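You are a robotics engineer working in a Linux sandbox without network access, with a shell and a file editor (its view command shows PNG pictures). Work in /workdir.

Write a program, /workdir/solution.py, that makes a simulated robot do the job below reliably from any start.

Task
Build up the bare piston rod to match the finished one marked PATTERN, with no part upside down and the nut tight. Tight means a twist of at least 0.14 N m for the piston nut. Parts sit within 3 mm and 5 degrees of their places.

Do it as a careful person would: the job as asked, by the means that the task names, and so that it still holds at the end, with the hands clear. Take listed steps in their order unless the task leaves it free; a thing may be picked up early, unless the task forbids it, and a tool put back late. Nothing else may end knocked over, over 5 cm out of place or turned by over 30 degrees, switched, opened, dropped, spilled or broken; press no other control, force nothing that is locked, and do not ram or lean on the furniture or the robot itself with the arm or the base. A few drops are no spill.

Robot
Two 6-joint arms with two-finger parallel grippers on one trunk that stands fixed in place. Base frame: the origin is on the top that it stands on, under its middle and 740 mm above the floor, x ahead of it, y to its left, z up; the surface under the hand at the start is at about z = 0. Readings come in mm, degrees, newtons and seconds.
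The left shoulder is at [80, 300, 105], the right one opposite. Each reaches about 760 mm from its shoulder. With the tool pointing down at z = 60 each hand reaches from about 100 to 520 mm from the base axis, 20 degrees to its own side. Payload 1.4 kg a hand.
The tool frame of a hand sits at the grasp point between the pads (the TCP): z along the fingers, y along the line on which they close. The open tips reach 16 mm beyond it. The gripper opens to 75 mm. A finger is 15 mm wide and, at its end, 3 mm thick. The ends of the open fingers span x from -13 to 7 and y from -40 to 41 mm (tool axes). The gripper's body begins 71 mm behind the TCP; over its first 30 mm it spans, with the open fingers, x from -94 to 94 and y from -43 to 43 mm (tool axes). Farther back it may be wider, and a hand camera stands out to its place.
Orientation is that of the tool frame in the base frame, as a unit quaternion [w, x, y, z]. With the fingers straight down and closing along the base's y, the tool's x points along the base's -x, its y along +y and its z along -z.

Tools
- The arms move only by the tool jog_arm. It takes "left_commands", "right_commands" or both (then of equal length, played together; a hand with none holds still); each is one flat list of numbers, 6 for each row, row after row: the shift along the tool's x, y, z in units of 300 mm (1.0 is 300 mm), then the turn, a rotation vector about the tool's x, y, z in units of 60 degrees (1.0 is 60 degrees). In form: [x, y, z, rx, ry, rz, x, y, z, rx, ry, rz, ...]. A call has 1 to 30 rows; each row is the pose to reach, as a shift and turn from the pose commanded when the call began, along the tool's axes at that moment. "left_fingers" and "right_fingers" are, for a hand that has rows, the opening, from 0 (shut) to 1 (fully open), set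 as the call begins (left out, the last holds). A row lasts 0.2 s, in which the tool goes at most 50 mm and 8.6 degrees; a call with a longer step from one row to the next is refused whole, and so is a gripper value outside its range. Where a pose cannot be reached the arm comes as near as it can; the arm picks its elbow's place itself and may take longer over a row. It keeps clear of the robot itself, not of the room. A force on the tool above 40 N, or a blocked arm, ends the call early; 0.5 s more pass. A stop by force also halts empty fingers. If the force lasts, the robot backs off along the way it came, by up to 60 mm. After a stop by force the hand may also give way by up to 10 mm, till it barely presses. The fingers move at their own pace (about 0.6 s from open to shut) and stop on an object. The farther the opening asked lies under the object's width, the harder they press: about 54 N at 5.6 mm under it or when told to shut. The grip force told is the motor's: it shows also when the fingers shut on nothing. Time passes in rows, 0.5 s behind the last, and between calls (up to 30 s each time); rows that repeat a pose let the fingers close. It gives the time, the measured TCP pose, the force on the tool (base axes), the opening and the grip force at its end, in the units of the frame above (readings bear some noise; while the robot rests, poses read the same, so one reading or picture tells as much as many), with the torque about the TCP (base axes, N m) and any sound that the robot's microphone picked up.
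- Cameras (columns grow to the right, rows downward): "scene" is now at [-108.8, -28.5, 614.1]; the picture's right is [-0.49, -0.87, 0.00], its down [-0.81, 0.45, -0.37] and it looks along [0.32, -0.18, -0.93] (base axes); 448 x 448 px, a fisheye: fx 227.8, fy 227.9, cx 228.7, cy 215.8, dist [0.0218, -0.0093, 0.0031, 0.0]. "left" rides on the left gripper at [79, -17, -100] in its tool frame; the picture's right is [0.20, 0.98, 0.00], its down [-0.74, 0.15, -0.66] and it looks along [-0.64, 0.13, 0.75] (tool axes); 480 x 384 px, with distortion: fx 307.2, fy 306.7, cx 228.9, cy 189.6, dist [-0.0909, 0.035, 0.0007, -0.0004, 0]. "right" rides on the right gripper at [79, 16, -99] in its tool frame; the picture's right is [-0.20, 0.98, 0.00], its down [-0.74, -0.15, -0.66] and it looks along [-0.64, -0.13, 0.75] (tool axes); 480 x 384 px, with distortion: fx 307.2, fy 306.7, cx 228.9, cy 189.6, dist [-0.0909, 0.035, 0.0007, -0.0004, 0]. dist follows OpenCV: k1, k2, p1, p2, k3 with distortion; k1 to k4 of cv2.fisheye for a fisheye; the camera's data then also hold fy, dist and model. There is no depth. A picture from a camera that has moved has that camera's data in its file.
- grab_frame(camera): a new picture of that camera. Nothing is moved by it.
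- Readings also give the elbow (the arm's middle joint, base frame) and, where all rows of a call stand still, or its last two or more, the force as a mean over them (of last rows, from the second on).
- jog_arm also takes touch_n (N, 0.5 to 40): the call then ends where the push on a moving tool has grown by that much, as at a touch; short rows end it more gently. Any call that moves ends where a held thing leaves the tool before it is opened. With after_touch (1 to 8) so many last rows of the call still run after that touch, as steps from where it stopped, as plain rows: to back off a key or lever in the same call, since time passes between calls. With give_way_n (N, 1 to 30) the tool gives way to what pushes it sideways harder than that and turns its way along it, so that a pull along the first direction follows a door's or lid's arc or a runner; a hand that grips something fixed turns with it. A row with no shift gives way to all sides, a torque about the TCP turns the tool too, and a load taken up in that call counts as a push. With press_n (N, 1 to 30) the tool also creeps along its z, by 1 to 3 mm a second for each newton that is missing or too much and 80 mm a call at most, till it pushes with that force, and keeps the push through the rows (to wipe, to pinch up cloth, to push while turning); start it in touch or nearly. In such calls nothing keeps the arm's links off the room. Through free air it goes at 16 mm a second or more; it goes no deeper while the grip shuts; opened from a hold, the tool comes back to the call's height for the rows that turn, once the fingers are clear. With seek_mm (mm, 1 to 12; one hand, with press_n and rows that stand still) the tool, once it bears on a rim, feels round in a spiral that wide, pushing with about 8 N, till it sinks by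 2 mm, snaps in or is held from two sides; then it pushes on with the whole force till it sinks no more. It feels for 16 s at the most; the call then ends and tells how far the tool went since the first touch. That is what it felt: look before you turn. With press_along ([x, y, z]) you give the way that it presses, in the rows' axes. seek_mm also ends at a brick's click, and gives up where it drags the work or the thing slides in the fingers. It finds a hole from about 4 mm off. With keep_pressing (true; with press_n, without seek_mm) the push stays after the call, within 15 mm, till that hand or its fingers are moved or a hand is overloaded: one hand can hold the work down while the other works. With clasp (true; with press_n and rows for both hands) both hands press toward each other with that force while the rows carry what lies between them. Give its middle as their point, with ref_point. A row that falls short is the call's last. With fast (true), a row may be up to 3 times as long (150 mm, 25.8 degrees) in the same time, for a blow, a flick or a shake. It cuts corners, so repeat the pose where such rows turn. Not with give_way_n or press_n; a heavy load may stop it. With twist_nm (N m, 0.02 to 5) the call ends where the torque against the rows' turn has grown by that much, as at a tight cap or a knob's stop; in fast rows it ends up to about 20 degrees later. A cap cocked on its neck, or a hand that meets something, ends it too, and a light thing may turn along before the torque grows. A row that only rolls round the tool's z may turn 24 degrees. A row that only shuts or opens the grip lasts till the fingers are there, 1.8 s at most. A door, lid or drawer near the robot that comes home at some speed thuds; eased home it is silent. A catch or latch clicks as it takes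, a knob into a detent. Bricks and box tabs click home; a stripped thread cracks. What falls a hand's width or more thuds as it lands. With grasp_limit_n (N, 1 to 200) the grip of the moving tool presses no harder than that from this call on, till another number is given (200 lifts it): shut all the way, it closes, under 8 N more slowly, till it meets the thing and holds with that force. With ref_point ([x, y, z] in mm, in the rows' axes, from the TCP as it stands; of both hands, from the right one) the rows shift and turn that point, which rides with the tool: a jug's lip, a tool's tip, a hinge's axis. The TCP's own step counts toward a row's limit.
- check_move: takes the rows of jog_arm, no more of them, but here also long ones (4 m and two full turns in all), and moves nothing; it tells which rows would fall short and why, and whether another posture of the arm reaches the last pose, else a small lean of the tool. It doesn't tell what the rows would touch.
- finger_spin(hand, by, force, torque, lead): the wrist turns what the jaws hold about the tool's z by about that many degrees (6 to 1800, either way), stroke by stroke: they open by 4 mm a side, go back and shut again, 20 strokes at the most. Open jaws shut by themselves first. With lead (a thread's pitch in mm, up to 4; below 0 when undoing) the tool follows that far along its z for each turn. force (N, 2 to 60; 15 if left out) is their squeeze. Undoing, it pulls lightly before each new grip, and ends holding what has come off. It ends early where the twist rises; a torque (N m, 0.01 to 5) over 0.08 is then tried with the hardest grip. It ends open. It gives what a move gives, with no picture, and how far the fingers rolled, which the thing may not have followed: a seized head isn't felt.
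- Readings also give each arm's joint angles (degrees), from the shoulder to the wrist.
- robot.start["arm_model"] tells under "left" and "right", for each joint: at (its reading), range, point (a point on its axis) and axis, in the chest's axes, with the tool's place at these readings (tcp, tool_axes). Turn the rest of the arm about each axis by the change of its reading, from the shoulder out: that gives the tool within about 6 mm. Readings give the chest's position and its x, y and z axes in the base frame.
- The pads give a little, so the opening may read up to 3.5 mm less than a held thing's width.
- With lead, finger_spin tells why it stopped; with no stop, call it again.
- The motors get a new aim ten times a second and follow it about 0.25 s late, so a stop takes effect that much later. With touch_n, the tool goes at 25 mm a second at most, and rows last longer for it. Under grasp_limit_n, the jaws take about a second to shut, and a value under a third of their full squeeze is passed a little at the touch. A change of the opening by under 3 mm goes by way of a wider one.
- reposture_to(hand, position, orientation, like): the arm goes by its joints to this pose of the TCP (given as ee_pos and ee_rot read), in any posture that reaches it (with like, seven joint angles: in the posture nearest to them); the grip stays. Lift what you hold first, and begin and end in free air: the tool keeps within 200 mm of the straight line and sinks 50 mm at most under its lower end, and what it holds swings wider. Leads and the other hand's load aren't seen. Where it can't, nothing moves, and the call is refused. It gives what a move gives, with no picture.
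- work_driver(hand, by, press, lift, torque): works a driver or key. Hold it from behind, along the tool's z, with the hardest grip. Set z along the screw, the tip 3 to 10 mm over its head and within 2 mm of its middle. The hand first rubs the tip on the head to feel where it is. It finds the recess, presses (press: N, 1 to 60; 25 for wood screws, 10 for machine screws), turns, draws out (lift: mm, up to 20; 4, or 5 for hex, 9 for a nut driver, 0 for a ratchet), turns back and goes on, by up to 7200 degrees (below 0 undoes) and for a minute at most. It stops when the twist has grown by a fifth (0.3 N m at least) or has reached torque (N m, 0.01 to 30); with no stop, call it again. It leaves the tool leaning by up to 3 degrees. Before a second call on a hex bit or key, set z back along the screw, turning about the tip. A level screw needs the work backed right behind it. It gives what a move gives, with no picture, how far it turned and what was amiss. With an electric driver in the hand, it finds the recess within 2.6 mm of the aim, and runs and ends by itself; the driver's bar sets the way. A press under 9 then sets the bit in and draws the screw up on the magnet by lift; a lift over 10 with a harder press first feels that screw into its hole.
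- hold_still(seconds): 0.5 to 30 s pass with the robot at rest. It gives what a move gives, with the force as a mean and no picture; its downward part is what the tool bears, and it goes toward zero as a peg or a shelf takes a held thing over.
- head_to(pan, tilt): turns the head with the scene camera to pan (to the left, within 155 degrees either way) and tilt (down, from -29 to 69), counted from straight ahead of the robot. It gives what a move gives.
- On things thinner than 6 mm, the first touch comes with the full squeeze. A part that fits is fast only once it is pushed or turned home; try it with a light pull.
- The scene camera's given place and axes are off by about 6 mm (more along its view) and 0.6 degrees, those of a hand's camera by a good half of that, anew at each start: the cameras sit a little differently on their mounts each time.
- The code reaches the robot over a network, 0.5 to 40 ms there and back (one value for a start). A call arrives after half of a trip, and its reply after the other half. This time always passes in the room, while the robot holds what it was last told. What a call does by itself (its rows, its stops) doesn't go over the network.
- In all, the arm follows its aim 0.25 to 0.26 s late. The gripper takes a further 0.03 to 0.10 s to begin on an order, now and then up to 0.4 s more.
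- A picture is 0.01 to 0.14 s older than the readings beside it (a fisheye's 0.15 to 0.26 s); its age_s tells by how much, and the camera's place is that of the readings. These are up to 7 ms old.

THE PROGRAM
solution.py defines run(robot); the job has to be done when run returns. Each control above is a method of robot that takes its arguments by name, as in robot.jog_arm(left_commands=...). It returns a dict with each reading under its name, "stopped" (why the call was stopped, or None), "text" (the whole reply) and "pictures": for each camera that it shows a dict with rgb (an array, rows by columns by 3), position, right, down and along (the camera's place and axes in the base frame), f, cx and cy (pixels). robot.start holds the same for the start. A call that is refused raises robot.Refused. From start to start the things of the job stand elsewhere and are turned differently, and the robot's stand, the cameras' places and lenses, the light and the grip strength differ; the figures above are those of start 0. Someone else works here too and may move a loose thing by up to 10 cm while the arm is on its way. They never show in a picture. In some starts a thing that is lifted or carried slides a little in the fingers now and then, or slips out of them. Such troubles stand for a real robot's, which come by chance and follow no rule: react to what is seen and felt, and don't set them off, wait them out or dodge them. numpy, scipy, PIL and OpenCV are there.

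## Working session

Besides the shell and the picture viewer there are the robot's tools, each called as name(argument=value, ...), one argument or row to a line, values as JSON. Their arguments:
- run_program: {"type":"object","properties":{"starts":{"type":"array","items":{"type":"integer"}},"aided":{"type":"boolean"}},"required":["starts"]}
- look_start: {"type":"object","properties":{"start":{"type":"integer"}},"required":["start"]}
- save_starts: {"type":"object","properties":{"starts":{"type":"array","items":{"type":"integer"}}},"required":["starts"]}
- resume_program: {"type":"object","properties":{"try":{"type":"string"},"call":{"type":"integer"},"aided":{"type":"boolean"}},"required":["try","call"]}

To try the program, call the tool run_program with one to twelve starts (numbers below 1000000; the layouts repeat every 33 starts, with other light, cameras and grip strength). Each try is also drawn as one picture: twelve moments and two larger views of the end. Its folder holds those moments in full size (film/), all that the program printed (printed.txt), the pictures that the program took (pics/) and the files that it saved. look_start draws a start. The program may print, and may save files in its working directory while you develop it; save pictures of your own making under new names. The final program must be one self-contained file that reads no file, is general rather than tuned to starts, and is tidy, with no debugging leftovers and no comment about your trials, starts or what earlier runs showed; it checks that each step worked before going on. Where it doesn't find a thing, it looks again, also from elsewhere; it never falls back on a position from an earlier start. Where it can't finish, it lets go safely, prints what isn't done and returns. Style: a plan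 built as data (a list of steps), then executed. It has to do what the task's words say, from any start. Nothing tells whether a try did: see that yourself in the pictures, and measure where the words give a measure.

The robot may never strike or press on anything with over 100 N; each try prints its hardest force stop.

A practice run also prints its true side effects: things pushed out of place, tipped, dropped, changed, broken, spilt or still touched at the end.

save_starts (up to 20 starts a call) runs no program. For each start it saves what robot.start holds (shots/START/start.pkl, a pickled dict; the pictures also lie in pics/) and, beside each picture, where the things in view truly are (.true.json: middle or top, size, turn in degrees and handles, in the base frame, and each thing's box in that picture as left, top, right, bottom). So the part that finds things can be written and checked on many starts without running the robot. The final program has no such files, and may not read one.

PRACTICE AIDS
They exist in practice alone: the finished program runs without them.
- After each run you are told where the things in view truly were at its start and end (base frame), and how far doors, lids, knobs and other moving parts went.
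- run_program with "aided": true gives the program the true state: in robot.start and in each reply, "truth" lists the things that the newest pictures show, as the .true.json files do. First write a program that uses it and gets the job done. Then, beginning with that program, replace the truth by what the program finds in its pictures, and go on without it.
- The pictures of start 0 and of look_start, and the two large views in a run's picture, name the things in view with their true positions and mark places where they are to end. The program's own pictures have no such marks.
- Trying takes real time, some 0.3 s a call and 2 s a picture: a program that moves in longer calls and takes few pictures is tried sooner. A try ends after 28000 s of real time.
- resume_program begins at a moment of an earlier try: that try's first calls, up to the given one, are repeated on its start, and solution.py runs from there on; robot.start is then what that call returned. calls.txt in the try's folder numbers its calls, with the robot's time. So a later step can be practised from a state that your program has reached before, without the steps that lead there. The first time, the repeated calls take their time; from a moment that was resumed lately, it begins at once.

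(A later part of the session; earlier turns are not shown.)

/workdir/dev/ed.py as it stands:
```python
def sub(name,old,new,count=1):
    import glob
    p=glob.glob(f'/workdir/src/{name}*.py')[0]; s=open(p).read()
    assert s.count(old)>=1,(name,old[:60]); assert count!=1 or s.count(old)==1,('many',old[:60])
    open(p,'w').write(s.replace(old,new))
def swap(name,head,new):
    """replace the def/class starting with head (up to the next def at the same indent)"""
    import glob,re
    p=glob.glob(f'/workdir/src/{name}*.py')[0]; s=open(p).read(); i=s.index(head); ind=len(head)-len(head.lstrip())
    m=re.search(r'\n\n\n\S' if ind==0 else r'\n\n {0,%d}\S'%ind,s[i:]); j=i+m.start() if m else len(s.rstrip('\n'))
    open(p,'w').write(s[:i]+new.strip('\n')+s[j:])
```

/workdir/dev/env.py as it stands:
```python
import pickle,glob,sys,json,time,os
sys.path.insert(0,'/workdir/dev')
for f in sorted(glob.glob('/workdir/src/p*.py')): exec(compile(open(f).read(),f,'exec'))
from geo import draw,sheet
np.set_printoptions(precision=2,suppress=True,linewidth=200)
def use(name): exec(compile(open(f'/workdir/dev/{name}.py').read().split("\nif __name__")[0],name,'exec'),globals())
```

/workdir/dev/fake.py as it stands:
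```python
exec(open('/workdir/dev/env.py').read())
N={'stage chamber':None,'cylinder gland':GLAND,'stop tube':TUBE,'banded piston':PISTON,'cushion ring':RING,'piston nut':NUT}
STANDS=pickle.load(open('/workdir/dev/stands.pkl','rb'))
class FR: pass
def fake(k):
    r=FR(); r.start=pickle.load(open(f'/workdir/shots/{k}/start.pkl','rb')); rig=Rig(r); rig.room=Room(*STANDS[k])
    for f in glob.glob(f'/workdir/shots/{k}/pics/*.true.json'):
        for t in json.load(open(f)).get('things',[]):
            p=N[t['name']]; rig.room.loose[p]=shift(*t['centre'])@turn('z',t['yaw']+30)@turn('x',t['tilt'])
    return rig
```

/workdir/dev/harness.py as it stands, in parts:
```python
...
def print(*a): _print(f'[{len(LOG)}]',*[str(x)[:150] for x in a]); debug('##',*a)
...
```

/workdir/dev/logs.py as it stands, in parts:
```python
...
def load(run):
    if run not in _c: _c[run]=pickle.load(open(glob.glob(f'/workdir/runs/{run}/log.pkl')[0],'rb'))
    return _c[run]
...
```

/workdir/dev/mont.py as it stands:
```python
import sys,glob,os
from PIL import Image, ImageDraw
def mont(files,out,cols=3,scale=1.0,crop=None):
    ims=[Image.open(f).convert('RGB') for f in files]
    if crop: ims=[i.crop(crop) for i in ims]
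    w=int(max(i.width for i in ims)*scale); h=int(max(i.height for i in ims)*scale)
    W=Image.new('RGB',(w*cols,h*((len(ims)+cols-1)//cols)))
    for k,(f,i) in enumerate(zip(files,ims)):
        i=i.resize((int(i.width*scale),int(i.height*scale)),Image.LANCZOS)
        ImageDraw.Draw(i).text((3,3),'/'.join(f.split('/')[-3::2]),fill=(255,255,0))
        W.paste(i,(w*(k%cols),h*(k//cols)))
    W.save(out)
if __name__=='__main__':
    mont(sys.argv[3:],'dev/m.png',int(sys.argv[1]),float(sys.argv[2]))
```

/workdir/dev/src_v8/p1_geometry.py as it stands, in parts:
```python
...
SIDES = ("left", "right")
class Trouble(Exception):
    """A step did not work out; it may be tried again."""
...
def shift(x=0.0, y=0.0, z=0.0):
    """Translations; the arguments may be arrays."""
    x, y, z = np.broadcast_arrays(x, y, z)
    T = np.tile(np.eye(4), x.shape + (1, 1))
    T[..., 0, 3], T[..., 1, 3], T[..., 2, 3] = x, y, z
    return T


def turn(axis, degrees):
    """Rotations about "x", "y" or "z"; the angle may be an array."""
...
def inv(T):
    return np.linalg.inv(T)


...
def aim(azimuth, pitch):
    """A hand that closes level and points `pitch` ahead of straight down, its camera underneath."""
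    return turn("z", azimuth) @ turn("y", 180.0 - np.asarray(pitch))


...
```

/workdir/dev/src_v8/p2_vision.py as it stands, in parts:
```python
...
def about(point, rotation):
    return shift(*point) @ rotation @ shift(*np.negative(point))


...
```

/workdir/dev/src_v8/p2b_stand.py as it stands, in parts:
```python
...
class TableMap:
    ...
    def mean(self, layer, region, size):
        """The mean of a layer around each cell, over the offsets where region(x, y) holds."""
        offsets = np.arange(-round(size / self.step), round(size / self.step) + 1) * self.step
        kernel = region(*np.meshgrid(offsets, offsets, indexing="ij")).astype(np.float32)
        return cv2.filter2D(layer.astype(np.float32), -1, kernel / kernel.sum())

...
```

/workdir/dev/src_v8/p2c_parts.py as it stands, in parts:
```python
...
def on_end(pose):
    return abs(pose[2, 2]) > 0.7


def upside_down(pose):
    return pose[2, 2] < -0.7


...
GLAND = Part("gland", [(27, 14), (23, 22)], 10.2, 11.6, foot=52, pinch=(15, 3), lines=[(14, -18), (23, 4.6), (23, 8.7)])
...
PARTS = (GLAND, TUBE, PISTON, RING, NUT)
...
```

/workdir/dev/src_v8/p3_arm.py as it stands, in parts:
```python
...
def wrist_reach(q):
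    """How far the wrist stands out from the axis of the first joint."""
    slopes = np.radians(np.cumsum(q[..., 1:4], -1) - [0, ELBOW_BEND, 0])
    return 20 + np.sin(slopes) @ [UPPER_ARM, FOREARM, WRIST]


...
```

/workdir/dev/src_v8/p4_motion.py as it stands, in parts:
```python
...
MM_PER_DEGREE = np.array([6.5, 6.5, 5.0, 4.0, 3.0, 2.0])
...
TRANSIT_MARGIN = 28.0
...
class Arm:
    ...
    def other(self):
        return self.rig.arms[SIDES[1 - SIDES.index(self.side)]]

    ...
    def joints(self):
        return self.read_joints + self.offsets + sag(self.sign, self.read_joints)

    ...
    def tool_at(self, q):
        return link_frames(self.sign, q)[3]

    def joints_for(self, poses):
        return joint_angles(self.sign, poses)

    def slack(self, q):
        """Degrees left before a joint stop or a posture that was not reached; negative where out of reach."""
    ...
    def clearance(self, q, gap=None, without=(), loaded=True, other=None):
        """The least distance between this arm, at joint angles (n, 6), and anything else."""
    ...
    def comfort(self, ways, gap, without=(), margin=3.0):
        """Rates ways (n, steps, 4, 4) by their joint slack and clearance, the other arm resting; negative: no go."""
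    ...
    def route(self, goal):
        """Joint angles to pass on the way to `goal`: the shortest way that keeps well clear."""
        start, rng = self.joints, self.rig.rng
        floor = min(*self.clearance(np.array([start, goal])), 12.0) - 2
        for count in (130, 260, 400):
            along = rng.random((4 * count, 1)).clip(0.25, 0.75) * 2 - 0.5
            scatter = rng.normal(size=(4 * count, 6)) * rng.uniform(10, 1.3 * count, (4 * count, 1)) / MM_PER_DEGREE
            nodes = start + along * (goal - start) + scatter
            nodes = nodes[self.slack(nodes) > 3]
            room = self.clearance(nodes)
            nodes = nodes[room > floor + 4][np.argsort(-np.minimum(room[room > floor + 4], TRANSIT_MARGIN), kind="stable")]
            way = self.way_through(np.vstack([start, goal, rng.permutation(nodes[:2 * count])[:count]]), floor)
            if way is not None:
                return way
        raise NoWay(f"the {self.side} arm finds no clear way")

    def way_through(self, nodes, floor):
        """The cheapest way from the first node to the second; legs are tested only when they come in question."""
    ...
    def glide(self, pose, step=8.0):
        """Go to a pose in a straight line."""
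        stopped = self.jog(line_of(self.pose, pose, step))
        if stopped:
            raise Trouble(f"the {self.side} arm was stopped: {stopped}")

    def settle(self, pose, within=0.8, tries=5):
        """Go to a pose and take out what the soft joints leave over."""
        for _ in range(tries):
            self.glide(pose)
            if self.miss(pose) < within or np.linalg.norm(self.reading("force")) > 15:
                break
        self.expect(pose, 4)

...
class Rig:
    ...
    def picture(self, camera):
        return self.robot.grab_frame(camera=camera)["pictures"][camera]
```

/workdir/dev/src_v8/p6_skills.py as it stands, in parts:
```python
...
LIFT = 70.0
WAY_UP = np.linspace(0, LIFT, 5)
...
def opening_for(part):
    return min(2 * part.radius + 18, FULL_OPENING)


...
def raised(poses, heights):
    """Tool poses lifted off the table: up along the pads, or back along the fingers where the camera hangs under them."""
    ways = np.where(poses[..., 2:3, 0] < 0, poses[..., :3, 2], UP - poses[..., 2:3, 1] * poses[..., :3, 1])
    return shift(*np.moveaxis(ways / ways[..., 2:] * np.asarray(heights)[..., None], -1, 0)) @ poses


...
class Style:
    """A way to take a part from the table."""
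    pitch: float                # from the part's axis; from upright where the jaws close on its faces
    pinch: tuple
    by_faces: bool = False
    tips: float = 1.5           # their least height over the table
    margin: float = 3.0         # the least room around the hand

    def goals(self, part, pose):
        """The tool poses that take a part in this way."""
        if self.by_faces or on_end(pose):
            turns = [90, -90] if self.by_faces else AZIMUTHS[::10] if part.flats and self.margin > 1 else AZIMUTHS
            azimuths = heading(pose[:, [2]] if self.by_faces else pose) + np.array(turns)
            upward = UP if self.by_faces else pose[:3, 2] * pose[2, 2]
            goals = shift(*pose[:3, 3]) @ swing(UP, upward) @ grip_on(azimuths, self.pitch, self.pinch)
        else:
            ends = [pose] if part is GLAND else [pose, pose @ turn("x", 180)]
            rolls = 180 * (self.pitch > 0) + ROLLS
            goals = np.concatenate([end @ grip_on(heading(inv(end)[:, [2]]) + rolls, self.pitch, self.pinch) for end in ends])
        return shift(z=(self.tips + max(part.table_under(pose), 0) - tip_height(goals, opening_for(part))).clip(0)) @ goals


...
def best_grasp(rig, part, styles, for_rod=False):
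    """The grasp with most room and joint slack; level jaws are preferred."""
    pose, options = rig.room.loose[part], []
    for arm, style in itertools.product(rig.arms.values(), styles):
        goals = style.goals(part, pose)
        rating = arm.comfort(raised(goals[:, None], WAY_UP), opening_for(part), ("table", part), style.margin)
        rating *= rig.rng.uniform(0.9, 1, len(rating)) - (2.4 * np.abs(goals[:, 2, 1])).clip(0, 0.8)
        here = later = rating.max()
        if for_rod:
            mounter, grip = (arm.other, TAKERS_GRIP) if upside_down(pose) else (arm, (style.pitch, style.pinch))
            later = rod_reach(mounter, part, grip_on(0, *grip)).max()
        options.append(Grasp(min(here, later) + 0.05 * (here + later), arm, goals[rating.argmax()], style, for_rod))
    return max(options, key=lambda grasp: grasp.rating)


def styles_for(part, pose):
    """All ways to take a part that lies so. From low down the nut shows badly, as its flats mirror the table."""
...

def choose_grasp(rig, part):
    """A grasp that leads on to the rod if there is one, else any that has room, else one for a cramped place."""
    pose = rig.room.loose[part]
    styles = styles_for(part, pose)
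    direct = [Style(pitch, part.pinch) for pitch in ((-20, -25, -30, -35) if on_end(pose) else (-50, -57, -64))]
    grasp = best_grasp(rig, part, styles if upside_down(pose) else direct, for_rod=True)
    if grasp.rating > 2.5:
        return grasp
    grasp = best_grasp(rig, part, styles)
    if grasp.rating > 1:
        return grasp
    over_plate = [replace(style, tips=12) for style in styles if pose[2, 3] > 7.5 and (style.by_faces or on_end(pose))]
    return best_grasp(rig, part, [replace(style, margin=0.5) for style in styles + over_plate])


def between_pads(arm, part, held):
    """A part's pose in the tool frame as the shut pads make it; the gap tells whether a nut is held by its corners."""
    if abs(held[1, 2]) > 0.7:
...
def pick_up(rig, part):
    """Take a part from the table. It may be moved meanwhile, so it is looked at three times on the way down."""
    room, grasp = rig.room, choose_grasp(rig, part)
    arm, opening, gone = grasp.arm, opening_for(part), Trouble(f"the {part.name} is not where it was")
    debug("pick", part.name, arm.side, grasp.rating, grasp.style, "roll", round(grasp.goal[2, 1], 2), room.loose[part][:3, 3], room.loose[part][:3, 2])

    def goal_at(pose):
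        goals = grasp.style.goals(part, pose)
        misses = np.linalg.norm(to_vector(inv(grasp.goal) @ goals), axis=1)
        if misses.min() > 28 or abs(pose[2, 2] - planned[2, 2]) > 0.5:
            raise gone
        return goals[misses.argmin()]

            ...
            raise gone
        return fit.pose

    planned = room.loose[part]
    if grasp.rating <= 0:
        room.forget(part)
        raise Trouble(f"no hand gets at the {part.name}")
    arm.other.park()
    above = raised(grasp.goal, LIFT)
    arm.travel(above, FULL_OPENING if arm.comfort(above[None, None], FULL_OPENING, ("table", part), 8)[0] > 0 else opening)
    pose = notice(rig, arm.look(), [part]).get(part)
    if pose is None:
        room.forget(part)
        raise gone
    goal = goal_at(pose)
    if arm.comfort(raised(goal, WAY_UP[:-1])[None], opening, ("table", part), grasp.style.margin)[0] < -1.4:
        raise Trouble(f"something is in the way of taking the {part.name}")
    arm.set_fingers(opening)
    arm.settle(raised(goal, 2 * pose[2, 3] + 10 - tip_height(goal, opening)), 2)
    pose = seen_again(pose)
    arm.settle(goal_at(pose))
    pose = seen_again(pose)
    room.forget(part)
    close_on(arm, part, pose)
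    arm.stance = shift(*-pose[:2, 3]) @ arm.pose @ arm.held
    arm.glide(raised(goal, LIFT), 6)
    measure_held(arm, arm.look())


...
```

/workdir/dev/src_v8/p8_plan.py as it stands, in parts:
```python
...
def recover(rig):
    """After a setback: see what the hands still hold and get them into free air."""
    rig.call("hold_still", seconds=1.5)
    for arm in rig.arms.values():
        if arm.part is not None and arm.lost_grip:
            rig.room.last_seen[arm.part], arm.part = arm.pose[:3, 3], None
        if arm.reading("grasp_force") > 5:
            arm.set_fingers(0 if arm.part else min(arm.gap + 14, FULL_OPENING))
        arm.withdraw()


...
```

```bash
cd /workdir; sed -n 48,130p runs/037_start148/calls.txt | tr '\n' ';' | sed 's/ s / /g; s/jog_arm/J/g; s/grab_frame/G/g; s/hold_still/H/g'; echo; ls runs/037_start148/pics | grep png | tr '\n' ' '; cat runs/037_start148/printed.txt | head -3; python - <<'E'
exec(open('/workdir/dev/fake.py').read())
def debug(*a): print(*a)
np.set_printoptions(precision=1,suppress=True)
rig=fake(16)
for p,T in rig.room.loose.items(): print(p.name,T[:3,3],T[2,2])
print(rig.room.stand[:3,3],rig.room.pattern[:3,3])
for s in range(4):
    rig.rng=np.random.default_rng(s)
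    g=choose_grasp(rig,GLAND); print(g.arm.side,g.rating,g.style,g.for_rod,g.arm.joints_for(g.goal))
E
```

```text
48 117.8 J;49 121.4 J;50 121.4 G;51 125.3 J;52 125.3 G;53 132.1 H;54 138.8 H;55 145.4 H;56 152.0 H;57 158.3 H;58 164.9 H;59 171.6 H;60 178.8 H;61 185.4 H;62 192.2 J;63 192.2 G;64 193.7 J;65 195.4 J;66 195.5 G;67 197.1 J;68 197.2 G;69 198.7 J;70 202.9 J;71 204.9 H;72 205.9 J;73 212.9 J;74 212.9 G;75 217.3 J;76 217.4 G;77 222.4 J;78 223.6 J;79 229.9 J;80 229.9 G;81 231.9 J;82 233.4 J;83 233.5 G;84 235.1 J;85 235.9 J;86 236.6 J;87 236.7 G;88 238.2 J;89 241.3 J;90 241.4 G;91 245.9 J;92 247.9 H;93 248.9 J;94 253.9 J;95 254.0 G;96 257.9 J;97 257.9 G;98 261.5 J;99 262.7 J;100 268.1 J;101 268.1 G;102 269.7 J;103 271.1 J;104 271.1 G;105 272.7 J;106 272.8 G;107 274.4 J;108 277.6 J;109 277.6 G;110 286.4 J;111 289.5 J;112 289.5 G;113 292.4 J;114 293.2 J;115 293.2 G;116 294.6 J;117 295.3 J;118 296.1 J;119 296.8 J;120 298.0 J;121 299.3 J;122 300.6 J;123 302.0 J;124 303.3 J;125 304.9 J;126 306.1 J;127 306.9 J;128 312.8 J;129 313.8 J;130 318.1 J;
000_left.png 000_right.png 000_scene.png 002_scene.png 006_left.png 009_left.png 011_left.png 014_left.png 016_left.png 019_left.png 023_left.png 027_right.png 030_right.png 033_right.png 037_right.png 040_right.png 043_right.png 045_right.png 049_left.png 052_scene.png 054_left.png 058_right.png 062_left.png 066_right.png 069_right.png 085_right.png 089_right.png 091_right.png 098_scene.png 100_left.png 105_right.png 108_right.png 112_right.png 115_right.png 121_scene.png 123_left.png 128_right.png 131_right.png 133_right.png 136_right.png 140_right.png 143_right.png 163_right.png 165_right.png 168_right.png 172_right.png 175_right.png 178_right.png 182_right.png 200_right.png 202_right.png 205_right.png 208_right.png 212_right.png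 217_scene.png 220_right.png 222_right.png 225_right.png 229_right.png 232_right.png 236_right.png 239_right.png 254_right.png 256_right.png 259_right.png 261_right.png 264_right.png 268_right.png 272_right.png 281_right.png 283_right.png 287_right.png 292_right.png 295_right.png 298_right.png 301_right.png 304_right.png 313_right.png 316_right.png 321_right.png 324_right.png 328_right.png 332_right.png 339_right.png 344_right.png 346_right.png 350_left.png 557_left.png 559_left.png put the gland on the rod: the right arm finds no clear way
put the gland on the rod: the right arm finds no clear way
put the gland on the rod: the right arm finds no clear way
[225. -75.   0.] [465.  90.   0.]Traceback (most recent call last):
  File "<stdin>", line 9, in <module>
  File "/workdir/src/p6_skills.py", line 110, in choose_grasp
    pose = rig.room.loose[part]
           ~~~~~~~~~~~~~~^^^^^^
KeyError: <__main__.Part object at 0x7f3f8a212e40>
```

View /workdir/runs/037_start148/film.png

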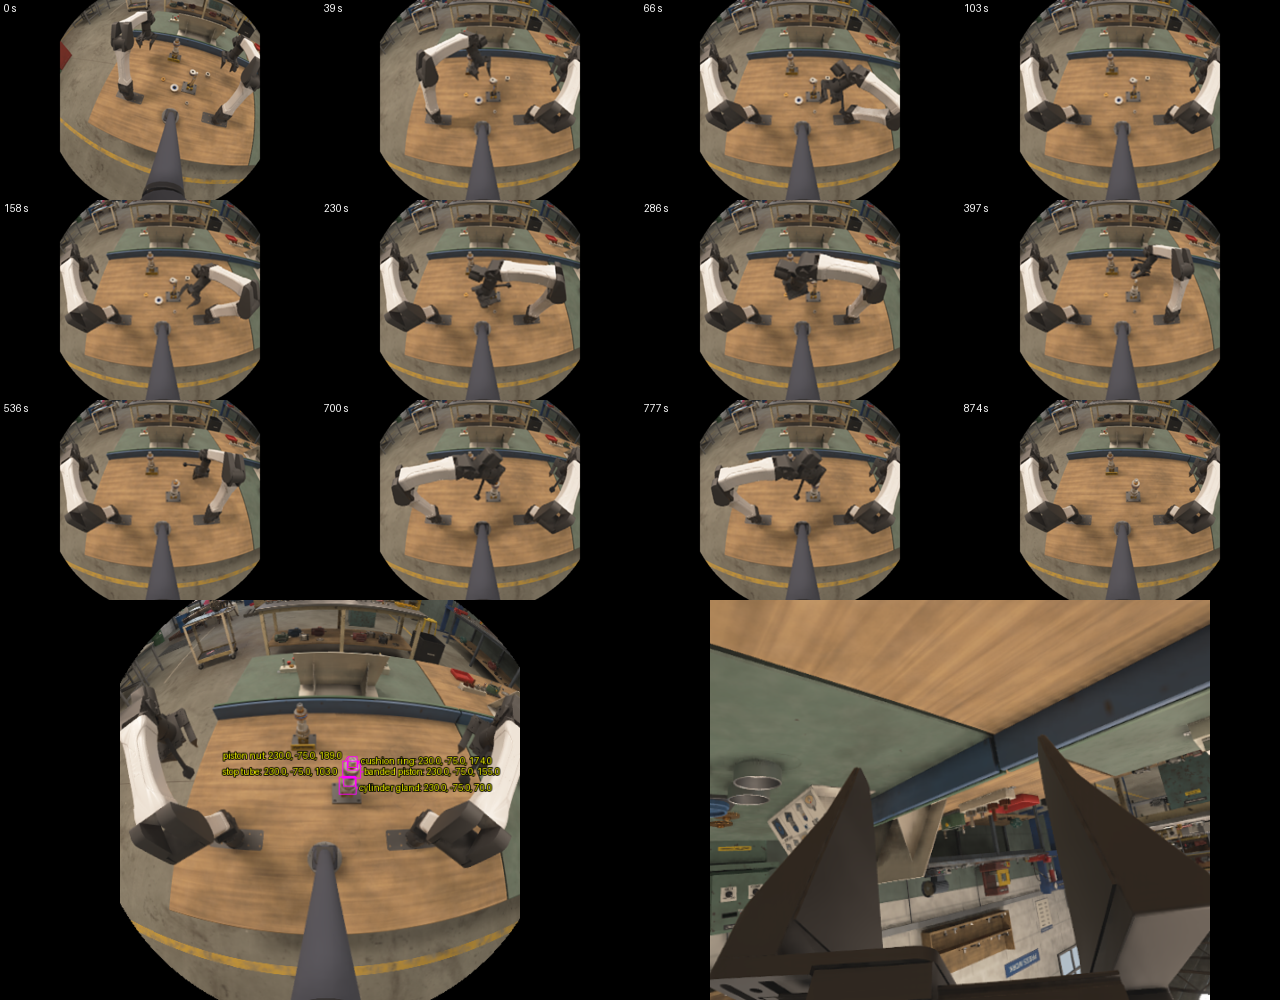

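```bash
cd /workdir; ls -d runs/*start49 runs/*start16 runs/*start115 2>/dev/null; cat runs/037_start148/pics/069_right.json; echo; cat > dev/t91.py <<'E'
exec(open('/workdir/dev/logs.py').read())
def debug(*a): pass
np.set_printoptions(precision=1,suppress=True,linewidth=200)
L=load('025_start49'); tr_=[l['r']['truth'] for l in L if l['r'] and len(l['r'].get('truth',[]))>=5][0]
rig=fake(16)
for t in tr_:
    if N.get(t['name']): rig.room.loose[N[t['name']]]=shift(*t['centre'])@turn('z',t['yaw']+30)@turn('x',t['tilt']); print(t['name'],t['centre'],t['tilt'])
def set_arm(rig,side,T):
    a=rig.arms[side]; q=a.joints_for(T); st=rig.state=dict(rig.state)
    st[side+'_joint angles']=np.insert(q,2,0); st[side+'_ee_pos']=T[:3,3]; st[side+'_ee_rot']=np.roll(Rotation.from_matrix(T[:3,:3]).as_quat(),1)
def from_pic(rig,side,f):
    j=json.load(open(f)); j=j.get('camera',j); C=shift(*j['position']); C[:3,:3]=Rotation.from_matrix(np.array([j['right'],j['down'],j['along']]).T).as_matrix()
    return C@inv(rig.arms[side].mount)
set_arm(rig,'left',rig.arms['left'].rest); set_arm(rig,'right',from_pic(rig,'right','/workdir/runs/037_start148/pics/069_right.json'))
arm=rig.arms['right']; print('start',arm.joints,arm.clearance(arm.joints[None]),wrist_reach(arm.joints))
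print('then',arm.joints_for(from_pic(rig,'right','/workdir/runs/037_start148/pics/085_right.json')))
import time
for s in range(5):
    rig.rng=np.random.default_rng(s)
    g=choose_grasp(rig,GLAND); q=g.arm.joints_for(raised(g.goal,LIFT)); print(g.arm.side,round(g.rating,1),g.style.pitch,g.for_rod,q,g.arm.clearance(q[None]),wrist_reach(q))
    t=time.time()
    try: print('   ',g.arm.route(q),time.time()-t)
    except NoWay as e: print('   ',e,time.time()-t)
E
python dev/t91.py
```

```text
runs/019_start49
runs/025_start49
runs/026_start115
runs/027_start49
runs/028_start49
{"position": [141.9, -119.9, 244.4], "right": [0.8197, 0.5726, -0.0149], "down": [0.5726, -0.8184, 0.0482], "along": [0.0154, -0.048, -0.9987], "f": 307.2, "cx": 228.9, "cy": 189.6, "fy": 306.7, "dist": [-0.0909, 0.035, 0.0007, -0.0004, 0], "model": "radial", "age_s": 0.042}
cylinder gland [189.0, 23.0, 18.0] 180
stop tube [380.0, -194.0, 15.0] 0
banded piston [360.0, -77.0, 13.0] 0
cushion ring [242.0, 114.0, 6.0] 0
piston nut [117.0, -79.0, 9.0] 0
start [ 23.2 -14.7 134.2  70.5  53.2  63.6] [27.8] 183.1193157213726
then [ 73.7  -8.2 119.3  43.2 103.5  26.9]
left 17.8 30 True [ 67.1 -20.2 128.8  41.7  93.5   6.2] [51.1] 216.80820455507668
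    [[ 67.1 -20.2 128.8  41.7  93.5   6.2]] 0.06931376457214355
left 17.8 30 True [ 53.7 -14.6 124.   47.4  70.3 -38.2] [51.1] 233.60608451721015
    [[ 53.7 -14.6 124.   47.4  70.3 -38.2]] 0.05426764488220215
left 17.8 30 True [ 71.8 -18.6 127.4  43.3 101.6  20.9] [51.1] 221.78113421118329
    [[ 71.8 -18.6 127.4  43.3 101.6  20.9]] 0.058742523193359375
left 17.8 30 True [ 59.8 -19.3 128.   42.6  81.  -15.9] [51.1] 219.51680993327412
    [[ 59.8 -19.3 128.   42.6  81.  -15.9]] 0.053618669509887695
left 17.8 30 True [ 73.9 -17.1 126.2  44.8 105.3  28.3] [51.1] 226.14595255889262
    [[ 73.9 -17.1 126.2  44.8 105.3  28.3]] 0.05429983139038086
```

```bash
cd /workdir; cat >> dev/t91.py <<'E'
print('--- right')
goal=arm.joints_for(from_pic(rig,'right','/workdir/runs/037_start148/pics/085_right.json'))
print(goal,arm.clearance(goal[None]),wrist_reach(goal))
leg=np.linspace(arm.joints,goal,20); print(arm.clearance(leg))
for s in range(6):
    rig.rng=np.random.default_rng(s); t=time.time()
    try: print('   ',arm.route(goal).tolist(),time.time()-t)
    except NoWay as e: print('   ',e,time.time()-t)
E
python dev/t91.py | sed -n '/--- right/,$p' | cut -c1-300; python dev/mont.py 3 0.8 runs/037_start148/pics/066_right.png runs/037_start148/pics/069_right.png runs/037_start148/pics/085_right.png runs/037_start148/pics/089_right.png runs/037_start148/pics/091_right.png runs/037_start148/film/$(ls runs/037_start148/film | sed -n 5p)
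```

```text
--- right
[ 73.7  -8.2 119.3  43.2 103.5  26.9] [17.9] 264.78149964771706
[ 27.8  26.1  22.6  19.   12.5   6.6  -0.6 -10.9 -18.2 -17.5 -13.9 -14.5 -14.6 -11.8 -18.3 -10.9 -16.6  -3.9   7.6  17.9]
    the right arm finds no clear way 4.398952960968018
    [[56.6426977325696, -37.20693898505507, 119.85256783933832, 60.906674407720395, 57.26436517123392, 13.60289366174014], [73.73493498464866, -8.151343872540561, 119.26640364286663, 43.191509956757145, 103.54879857862149, 26.8662383382909]] 3.8984029293060303
    [[55.50882274991424, -19.87646503128588, 123.73506377793046, 78.81534534491047, 15.67365333868596, 39.33045809044198], [73.73493498464866, -8.151343872540561, 119.26640364286663, 43.191509956757145, 103.54879857862149, 26.8662383382909]] 3.0436511039733887
    [[59.41378780168967, -29.600361903669004, 119.86064609173935, 74.19170295566899, 47.653124530817976, 16.691008972436805], [73.73493498464866, -8.151343872540561, 119.26640364286663, 43.191509956757145, 103.54879857862149, 26.8662383382909]] 4.619467735290527
    the right arm finds no clear way 4.327662944793701
    the right arm finds no clear way 4.583137273788452
```

View /workdir/dev/m.png

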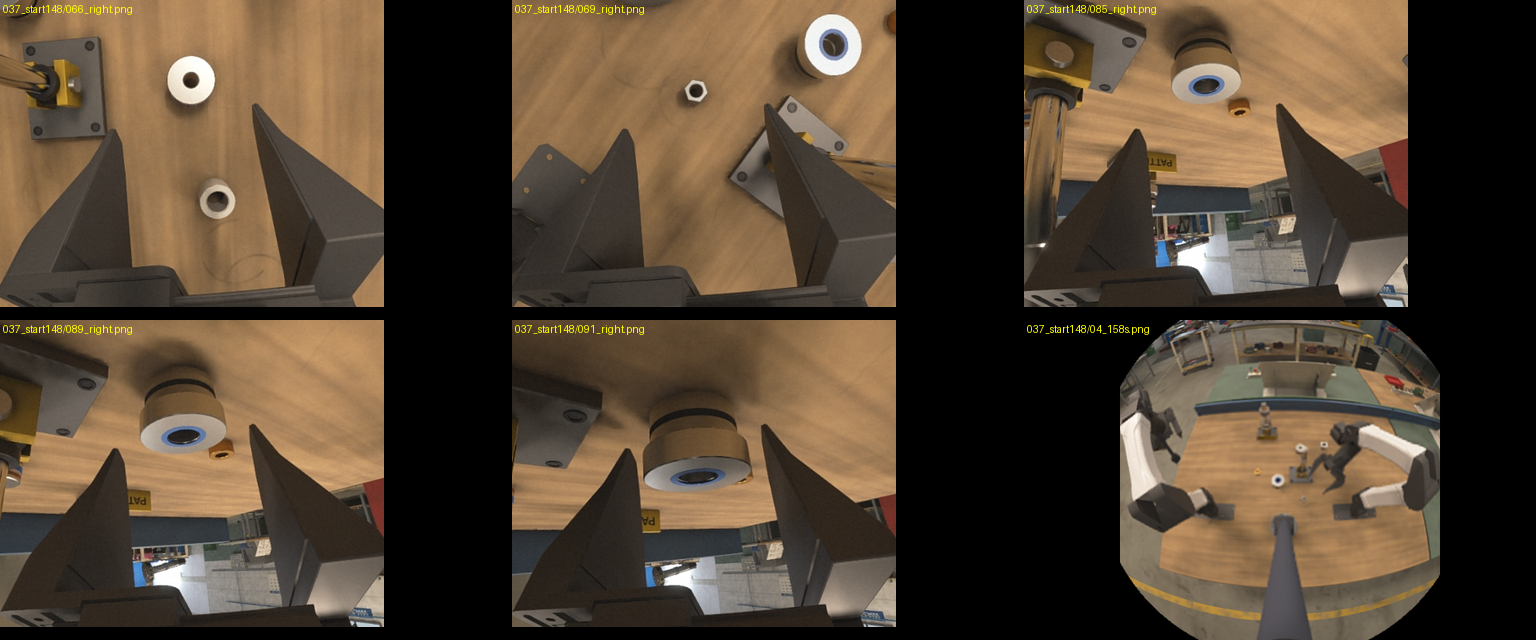

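```bash
cd /workdir; cat > dev/t92.py <<'E'
exec(open('/workdir/dev/fake.py').read())
def debug(*a): pass
import time
from multiprocessing import Pool
def set_arm(rig,side,T):
    a=rig.arms[side]; q=a.joints_for(T); st=rig.state=dict(rig.state)
    st[side+'_joint angles']=np.insert(q,2,0); st[side+'_ee_pos']=T[:3,3]; st[side+'_ee_rot']=np.roll(Rotation.from_matrix(T[:3,:3]).as_quat(),1)
def attempt(self,goal,count,spread,lifted=False):
    start,rng=self.joints,self.rig.rng
    floor = min(*self.clearance(np.array([start, goal])), 12.0) - 2
    n=max(4*count,400)
    along = rng.random((n, 1)).clip(0.25, 0.75) * 2 - 0.5
    scatter = rng.normal(size=(n, 6)) * rng.uniform(10, spread, (n, 1)) / MM_PER_DEGREE
    nodes = start + along * (goal - start) + scatter
    if lifted:
        high=self.joints_for((shift(z=np.arange(40,281,40))[:,None]@self.tool_at(np.array([start,goal]))).reshape(-1,4,4))
        back=(np.array([start,goal])[:,None]-np.outer([10,20,35,50],np.eye(6)[1])).reshape(-1,6)
        extra=np.vstack([high,back,self.joints_for(self.rest)]); extra=extra[self.slack(extra)>3]; extra=extra[self.clearance(extra)>floor+4]
    else: extra=np.zeros((0,6))
    nodes = nodes[self.slack(nodes) > 3]
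    room = self.clearance(nodes)
    nodes = nodes[room > floor + 4][np.argsort(-np.minimum(room[room > floor + 4], TRANSIT_MARGIN), kind="stable")]
    return self.way_through(np.vstack([start, goal, extra, rng.permutation(nodes[:2 * count])[:count]]), floor)
def one(k):
    rig=fake(k); rng=np.random.default_rng(k); out=[]
    for a in rig.arms.values(): set_arm(rig,a.side,a.rest)
    rod=rig.room.stand[:3,3]
    for trial in range(14):
        arm=rig.arms[SIDES[trial%2]]; set_arm(rig,arm.other.side,arm.other.rest)
        ends=[]
        for _ in range(2):
            for _ in range(50):
                p=rod+rng.uniform(-150,150,3)*[1,1,0]
                g=shift(*p[:2],rng.choice([95,95,200]))@aim(rng.uniform(0,360,30),rng.uniform(-35,30))
                q=arm.joints_for(g); ok=arm.slack(q)>4
                if ok.any():
                    ok&=arm.clearance(q)>8
                    if ok.any(): ends.append(g[ok][0]); break
        if len(ends)<2: continue
        set_arm(rig,arm.side,ends[0]); goal=arm.joints_for(ends[1])
        if attempt(arm,goal,130,170) is not None: out.append(None); continue
        r=[]
        for args in ((260,338),(400,520),(30,500),(60,500),(0,500,True),(20,500,True),(60,400,True)):
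            t=time.time(); w=attempt(arm,goal,*args); r.append((w is not None,time.time()-t, np.nan if w is None else np.linalg.norm(np.diff(np.vstack([arm.joints,w]),axis=0)*MM_PER_DEGREE,axis=1).sum()))
        out.append(r)
    return out
with Pool() as P: R=sum(P.map(one,range(0,33,2),1),[])
H=np.array([r for r in R if r],float); print(len(R),'pairs',len(H),'hard'); print(H[:,:,0].mean(0).round(2),H[:,:,1].mean(0).round(1),np.nanmean(H[:,:,2],0).round()); print('old',H[:,:2,0].max(1).mean(),'any',H[:,:,0].max(1).mean())
E
timeout 500 python dev/t92.py
```

```text
238 pairs 7 hard
[0.29 0.57 1.   1.   1.   1.   1.  ] [1.4 1.3 0.3 0.5 0.1 0.3 0.9] [571. 490. 638. 631. 635. 622. 598.]
old 0.5714285714285714 any 1.0
```

```bash
cd /workdir; cat dev/ed.py; python - <<'E'
exec(open('/workdir/dev/ed.py').read())
sub('p4','''        for count in (130, 260, 400):
            along = rng.random((4 * count, 1)).clip(0.25, 0.75) * 2 - 0.5
            scatter = rng.normal(size=(4 * count, 6)) * rng.uniform(10, 1.3 * count, (4 * count, 1)) / MM_PER_DEGREE
''','''        for count, spread in ((130, 170), (60, 400), (30, 500), (30, 700), (260, 340)):
            along = rng.random((520, 1)).clip(0.25, 0.75) * 2 - 0.5
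            scatter = rng.normal(size=(520, 6)) * rng.uniform(10, spread, (520, 1)) / MM_PER_DEGREE
''')
sub('p6','''    margin: float = 3.0         # the least room around the hand
''','''    margin: float = 3.0         # the least room around the hand
    righting: float = 0.0       # by which the hand pitches on its way up, where the wrist would meet its stop

    def raised(self, poses, heights):
        return raised(poses, heights) @ turn("y", -self.righting * np.asarray(heights) / LIFT)
''')
sub('p6','arm.comfort(raised(goals[:, None], WAY_UP), opening_for(part), ("table", part), style.margin)','arm.comfort(style.raised(goals[:, None], WAY_UP), opening_for(part), ("table", part), style.margin)')
sub('p6','''    return best_grasp(rig, part, [replace(style, margin=0.5) for style in styles + over_plate])
''','''    inward = [replace(style, pitch=style.pitch - 30, righting=18) for style in styles if -31 < style.pitch < 10]
    return best_grasp(rig, part, [replace(style, margin=0.5) for style in styles + over_plate + inward])
''')
E
cat > dev/t93.py <<'E'
exec(open('/workdir/dev/fake.py').read())
def debug(*a): pass
from multiprocessing import Pool
def one(a):
    part,mode=PARTS[a[0]],a[1]; rig=fake(12); rig.room.loose={}; rng=np.random.default_rng(1); rows=[]
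    for x in (200,180,165,150,140,130):
        row=''
        for y in range(160,441,35):
            T=shift(x,y)@(turn('z',rng.uniform(0,360))@part.on_side if mode=='side' else part.on_end[mode])
            if x-part.radius<98 and abs(y-300)<111+part.radius: row+='     .'; continue
            rig.room.loose[part]=T; g=choose_grasp(rig,part)
            row+=f'{g.rating:5.1f}'+('*' if g.style.righting else ' ') if g.rating>0 else '    X '
        rows.append(f'  {x} {row}')
    return f'{part.name} {mode}\n'+'\n'.join(rows)
if __name__=='__main__':
    with Pool() as P:
        for r in P.map(one,[(0,0),(0,1),(0,'side'),(1,'side'),(2,0),(2,'side'),(3,0),(3,'side'),(4,0),(4,'side')],1): print(r)
E
time python dev/t93.py
```

```text
def sub(name,old,new,count=1):
    import glob
    p=glob.glob(f'/workdir/src/{name}*.py')[0]; s=open(p).read()
    assert s.count(old)>=1,(name,old[:60]); assert count!=1 or s.count(old)==1,('many',old[:60])
    open(p,'w').write(s.replace(old,new))
def swap(name,head,new):
    """replace the def/class starting with head (up to the next def at the same indent)"""
    import glob,re
    p=glob.glob(f'/workdir/src/{name}*.py')[0]; s=open(p).read(); i=s.index(head); ind=len(head)-len(head.lstrip())
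    m=re.search(r'\n\n\n\S' if ind==0 else r'\n\n {0,%d}\S'%ind,s[i:]); j=i+m.start() if m else len(s.rstrip('\n'))
    open(p,'w').write(s[:i]+new.strip('\n')+s[j:])
gland 0
  200  10.9  10.8  10.6   9.2   8.2   9.9  10.7  10.8  10.9 
  180  10.9  10.7   8.2   4.8   3.9   4.8   8.0  10.7  10.9 
  165  10.8  10.5   4.9   9.3   6.4   9.1   4.9  10.5  10.8 
  150  10.5   6.7   2.6   4.1   3.0   4.1   2.7   6.7  10.6 
  140   6.7   4.9   8.2   2.1   2.6*  3.7*  4.0   4.9   6.8 
  130   5.0   3.0   4.5   1.6*    X     X   1.5   3.0   5.0 
gland 1
  200  17.4  17.4  17.4  14.2  12.8  12.9  12.9  13.0  13.0 
  180  17.4  17.4  16.1  12.7  12.7  12.8  12.8  12.9  13.0 
  165  17.4  17.4  12.8   9.8   6.9   9.9  11.6  12.8  12.9 
  150  17.4  15.1  11.3   5.0   3.1   4.4   6.8  12.8  12.9 
  140  17.4  12.8   8.0   5.5*  3.3*  4.1*  4.9  12.7  12.9 
  130  17.4  12.7   5.6   1.3*    X     X   4.1* 10.0  12.8 
gland side
  200  10.7  18.7  15.7  18.7  15.3  16.8  14.1  18.6  18.7 
  180  18.6  12.3  18.6  14.3  10.1   8.8  15.5  15.5  18.4 
  165   8.6  18.3   6.5   6.2   0.8   6.2   8.5  15.7  16.3 
  150  17.9  16.6   5.2   4.5     X   4.5   5.3*  9.1  12.8 
  140  18.4  13.6   6.0     X     X   1.2*  1.0   8.2  11.7 
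  130  17.1  13.2   5.7     X     X     X   1.4*  5.9  11.7 
stop tube side
  200  18.6   5.7  15.8  17.1   7.5  18.6  17.3  15.2  17.8 
  180  17.1  15.8   2.7  12.8  10.2  10.2  17.0  18.2   9.8 
  165  18.2  15.7  12.2   6.1   3.3  10.1  15.4   3.4  18.6 
  150  14.9   5.0   2.6   3.0   0.8   2.6   2.8  13.9  17.0 
  140  14.9  13.9   4.0     X     X   0.8*    X   6.4   2.7 
  130  14.2  10.4   5.4     X     X     X   0.7*  9.4  13.3 
piston 0
  200  10.9  10.8  10.8  10.7  10.7  10.7  10.8  10.9  10.9 
  180  10.8  10.8  10.7   9.1   8.6   9.4  10.6  10.8  10.8 
  165  10.8  10.7   9.5   6.3   5.3   6.6   9.6  10.7  10.9 
  150  10.8  10.3   7.2   3.8   3.2   3.6   7.3  10.3  10.8 
  140  10.0   8.8   5.3   2.6   1.6*  2.0   5.2   8.5   9.6 
  130   9.1   7.0   3.9   1.6*    X     X   4.2*  7.2   8.4 
piston side
  200  18.6   5.7  16.1  17.4   6.5  17.7  16.1  14.1  17.8 
  180  16.7  16.2   3.3  12.8   8.7   8.6  16.1  17.1   9.7 
  165  16.1  13.7  10.2   5.7     X   7.6  10.9   3.6  16.5 
  150  15.0   4.5   2.7   1.5     X   1.4   1.7  11.3  15.3 
  140  18.0  12.7   4.1     X     X   2.0*    X   7.8  12.4 
  130  16.8   9.7   6.4     X     X     X   1.2*  6.9  12.4 
cushion ring 0
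  200  11.8  11.8  11.7  11.3  11.0  11.7  11.8  11.8  11.8 
  180  11.8  11.8  11.4   9.7   9.2   9.9  10.8  11.8  11.8 
  165  11.8  11.7   9.9   8.0   7.1   7.5   9.9  11.7  11.8 
  150  11.8  10.6   8.0   5.4   4.2   4.9   8.4  10.6  11.8 
  140  11.8  10.3   7.5   4.2   2.2   4.2   7.2  10.0  11.8 
  130  10.5   8.5   5.7   3.5*    X   4.0*  4.7   8.3  10.7 
cushion ring side
  200  18.6   5.6  15.3  17.4   9.0  18.6  16.6  14.5  17.8 
  180  17.0  15.4  16.6  14.0  10.0   9.9  17.2  17.1   8.7 
  165  18.4  15.3  13.6   5.4   4.1  10.2  17.2   4.1  18.7 
  150  15.3   6.2   3.3   2.8   2.7   2.9   3.0  13.6  17.2 
  140   3.0  14.9   4.2   2.4     X   0.8*  1.8   6.2   7.0 
  130  14.6  11.6   5.6     X     X     X   0.7*  9.7  14.4 
nut 0
  200  11.4  11.4  10.4   9.4   7.8   9.3  10.2  11.3  11.5 
  180  11.5  11.4  10.0   8.6   6.9   8.8   9.7  11.3  11.4 
  165  11.5  11.3   9.6   7.8   6.1   7.7   9.6  11.3  11.4 
  150  11.4   9.7   4.8   4.2   3.8   4.4   4.1  10.3  11.4 
  140  11.4   6.2   4.8   2.6   5.2*  3.8   3.8   6.4  11.4 
  130   8.9   6.6   4.9   2.6*    X   3.0*  1.7   6.8   8.5 
nut side
  200  18.6   5.6  15.5  17.4   8.4  18.6  17.5  15.0  17.8 
  180  17.1  15.5  17.4  13.6  10.2  10.0  17.2  17.1   8.8 
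  165  18.6  15.4  13.2   5.3   4.1  10.2  17.4   4.2  18.7 
  150  15.4   6.8   3.3   3.1   2.6   3.0   3.0  13.6  17.8 
  140   3.1  15.4   3.9   2.1     X   0.8*  0.9   6.2   8.4 
  130  14.6  11.5   5.6     X     X     X   0.7* 10.1   2.6 
real	0m22.732s
user	0m38.828s
sys	0m4.500s
```

```bash
cd /workdir; python - <<'E'
exec(open('/workdir/dev/ed.py').read())
sub('p6','''    righting: float = 0.0       # by which the hand pitches on its way up, where the wrist would meet its stop
''','''    righting: float = 0.0       # by which the hand pitches on its way up, where the wrist would meet its stop
    skew: float = 0.0           # by which the shutting jaws turn a lying part
''')
sub('p6','''        """The tool poses that take a part in this way."""
''','''        """The tool poses that take a part in this way."""
        pose = about(pose[:3, 3], turn("z", self.skew)) @ pose
''')
swap('p6','def choose_grasp(','''
def choose_grasp(rig, part):
    """A grasp that leads on to the rod if there is one, else any that has room, else one for a cramped place."""
    pose = rig.room.loose[part]
    styles = styles_for(part, pose)
    direct = [Style(pitch, part.pinch) for pitch in ((-20, -25, -30, -35) if on_end(pose) else (-50, -57, -64))]
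    over_plate = [replace(style, tips=12) for style in styles if pose[2, 3] > 7.5 and (style.by_faces or on_end(pose))]
    inward = [replace(style, pitch=style.pitch + more, righting=18) for style in styles for more in (-8, -15, -23)]
    cramped = [replace(style, margin=0.5) for style in styles + over_plate + inward]
    askew = [replace(style, skew=skew) for style in cramped for skew in (0, -12, 12, -24, 24)]
    choices = [(styles if upside_down(pose) else direct, 2.5), (styles, 1), (cramped, 0.5), (askew, 0)]
    for index, (choice, least) in enumerate(choices):
        grasp = best_grasp(rig, part, choice, for_rod=index == 0)
        if grasp.rating > least:
            break
    return grasp
''')
sub('p6','above = raised(grasp.goal, LIFT)','above = style.raised(grasp.goal, LIFT)')
sub('p6','''    arm, opening, gone = grasp.arm, opening_for(part), Trouble(f"the {part.name} is not where it was")
''','''    arm, style, opening, gone = grasp.arm, grasp.style, opening_for(part), Trouble(f"the {part.name} is not where it was")
''')
sub('p6','goals = grasp.style.goals(part, pose)','goals = style.goals(part, pose)')
sub('p6','arm.comfort(raised(goal, WAY_UP[:-1])[None], opening, ("table", part), grasp.style.margin)','arm.comfort(style.raised(goal, WAY_UP[:-1])[None], opening, ("table", part), style.margin)')
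sub('p6','arm.settle(raised(goal, 2 * pose','arm.settle(style.raised(goal, 2 * pose')
sub('p6','arm.glide(raised(goal, LIFT), 6)','arm.glide(style.raised(goal, LIFT), 6)')
E
cat > dev/t93.py <<'E'
exec(open('/workdir/dev/fake.py').read())
def debug(*a): pass
from multiprocessing import Pool
import time
def one(a):
    part,mode=PARTS[a[0]],a[1]; rig=fake(12); rig.room.loose={}; rows=[]; tmax=0
    for gap,ang in ((0,0),(0,20),(0,-35),(10,0),(25,0)):
        row=''; r=60+gap+part.radius; x,y=54+r*np.cos(np.radians(ang)),300+r*np.sin(np.radians(ang))
        for yaw in (range(0,180,22) if mode=='side' else [0]):
            T=shift(x,y)@(turn('z',yaw)@part.on_side if mode=='side' else part.on_end[mode])
            rig.room.loose[part]=T; t=time.time(); g=choose_grasp(rig,part); tmax=max(tmax,time.time()-t); s=g.style
            row+=f' {g.rating:4.1f}'+f"({g.arm.side[0]}{s.pitch:4.0f}{'f' if s.by_faces else ' '}{'*' if s.righting else ' '}{s.skew:3.0f})" if g.rating>0 else '    X            '
        rows.append(f'  {x:.0f},{y:.0f} {row}')
    return f'{part.name} {mode} t={tmax:.1f}\n'+'\n'.join(rows)
if __name__=='__main__':
    with Pool() as P:
        for r in P.map(one,[(0,0),(0,1),(0,'side'),(1,'side'),(2,0),(2,'side'),(3,0),(3,'side'),(4,0),(4,'side')],1): print(r)
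E
time python dev/t93.py
```

```text
gland 0 t=0.5
  141,300   2.9(l -30 *  0)
  136,330   1.3(l -30 *  0)
  125,250   3.2(l -15 *  0)
  151,300   3.0(l -15    0)
  166,300   7.0(l   0    0)
gland 1 t=0.5
  141,300   3.5(l -30 *  0)
  136,330   1.9(l -30 *  0)
  125,250   3.9(l -30 *  0)
  151,300   3.4(l -15    0)
  166,300   7.5(l   0    0)
gland side t=0.8
  141,300   0.5(l  75 * 12)  0.6(l  75 *-12)    X                X              2.8(l -38f* 24)  2.7(l -38f*  0)  2.1(r-143 * 12)  1.1(l-128 *  0)  1.6(l-128 *  0)
  136,330   0.0(l  67 * 24)  0.0(l  67 *  0)  0.0(l  67 *-24)    X                X              0.6(l -45f* 12)  0.8(l -30f*  0)  1.3(l-128 * 24)  1.2(l-128 *  0)
  125,250     X                X                X              4.3(l -30f* 12)  3.5(l -30f*-12)    X              3.8(l-135 * 24)  3.4(r-135 *  0)  2.5(l-120    0)
  151,300   3.0(l  75 * 24)  3.0(l  67 *  0)  3.4(l  67 *-24)  1.0(l -45f* 24)  0.9(l -45f*  0)  6.2(l -30f*  0)  1.8(l -15f   0)  2.1(l-120 *  0)  2.4(l-128 *  0)
  166,300   1.8(l  60 *  0)  2.8(l -30f   0)  5.8(l  90    0)  2.3(l -38f*  0)  4.5(l -38f*  0)  5.7(l-120    0)  7.5(l -15f   0)  4.7(l -15f   0)  6.8(l-128 *  0)
stop tube side t=0.8
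  131,300     X                X                X                X                X                X                X                X                X            
  126,326     X                X                X                X                X                X                X                X                X            
  117,256     X                X                X                X                X                X                X                X                X            
  141,300   0.7(l-120 *  0)  0.7(l-113 *-12)  0.2(l-105 *-24)    X              3.8(l -38f* 24)  3.4(l -38f*  0)  2.2(l -38f*-24)  0.7(l-120 * 24)  0.7(l-120 * 12)
  156,300   1.3(l-120 *  0)  2.6(l-120    0)  3.5(l-105    0)  2.6(l-120    0)  0.7(l -45f*  0)  2.6(l -30f   0)  3.7(l -30f   0)  3.1(l -30f   0)  1.4(l-120 *  0)
piston 0 t=3.0
  137,300   1.4(l -45 *  0)
  132,328     X            
  122,252     X            
  147,300   2.2(l -30    0)
  162,300   4.5(l -30    0)
piston side t=0.8
  137,300   0.4(l-120 *  0)  0.3(l-120 *-12)    X                X                X              0.9(l -38f*  0)  1.3(l -45f*-24)  0.3(l-120 * 24)  0.2(l-120 * 12)
  132,328   0.1(l-120 * 24)  0.3(l-120 *  0)  0.3(l-120 *-24)    X                X                X                X                X              0.3(l-120 * 24)
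  122,252     X                X                X              0.4(l -30f* 12)  0.6(l -38f*-12)    X                X                X                X            
  147,300   0.7(l-120 *  0)  2.5(l-128 *  0)  3.3(l-128 *-24)    X              5.0(l -30f* 24)  4.6(l -38f*  0)  2.1(l -15f   0)  2.8(l -15f -24)  0.7(l-120 *  0)
  162,300   2.1(l-135 *  0)  3.0(l -30f   0)  5.9(l-105    0)  3.1(l-128 *  0)  3.5(l -38f*  0)  1.4(l -30f   0)  7.4(l -15f   0)  4.3(l -15f   0)  1.8(l-135 *  0)
cushion ring 0 t=2.1
  127,300     X            
  123,325     X            
  114,258     X            
  137,300   4.3(l -38 *  0)
  152,300   4.4(l -30    0)
cushion ring side t=0.8
  127,300     X                X                X                X                X                X                X                X                X            
  123,325     X                X                X                X                X                X                X                X                X            
  114,258     X                X                X                X                X                X                X                X                X            
  137,300   0.9(l-120 *  0)  0.9(l-113 *-12)  0.8(l-128 *-24)    X              0.4(l -38f* 24)  0.8(l -38f*  0)  0.7(l -45f*-24)  1.0(l-120 * 24)  0.7(l-120 *  0)
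  152,300   1.5(l-120 *  0)  2.4(l-120    0)  3.2(l-120    0)  2.2(l-120    0)  0.8(l -45f*  0)  2.3(l -30f   0)  3.4(l -30f   0)  2.8(l -30f   0)  1.7(l-120 *  0)
nut 0 t=2.1
  125,300     X            
  121,324     X            
  112,259     X            
  135,300   1.4(l -38 *  0)
  150,300   3.8(l -30    0)
nut side t=0.8
  125,300     X                X                X                X                X                X                X                X                X            
  121,324     X                X                X                X                X                X                X                X                X            
  112,259     X                X                X                X                X                X                X                X                X            
  135,300   0.6(l-120 *  0)  0.4(l-120 *-24)    X                X                X                X                X              0.4(l-120 * 24)  0.4(l-120 * 12)
  150,300   1.7(l-120 *  0)  1.6(l-120    0)  2.4(l-120    0)  3.4(l-128 *  0)  6.4(l -38f* 24)  2.0(l -30f   0)  3.3(l -30f   0)  2.6(l -30f   0)  1.4(l-120 *  0)
real	1m12.867s
user	1m59.325s
sys	0m4.742s
```

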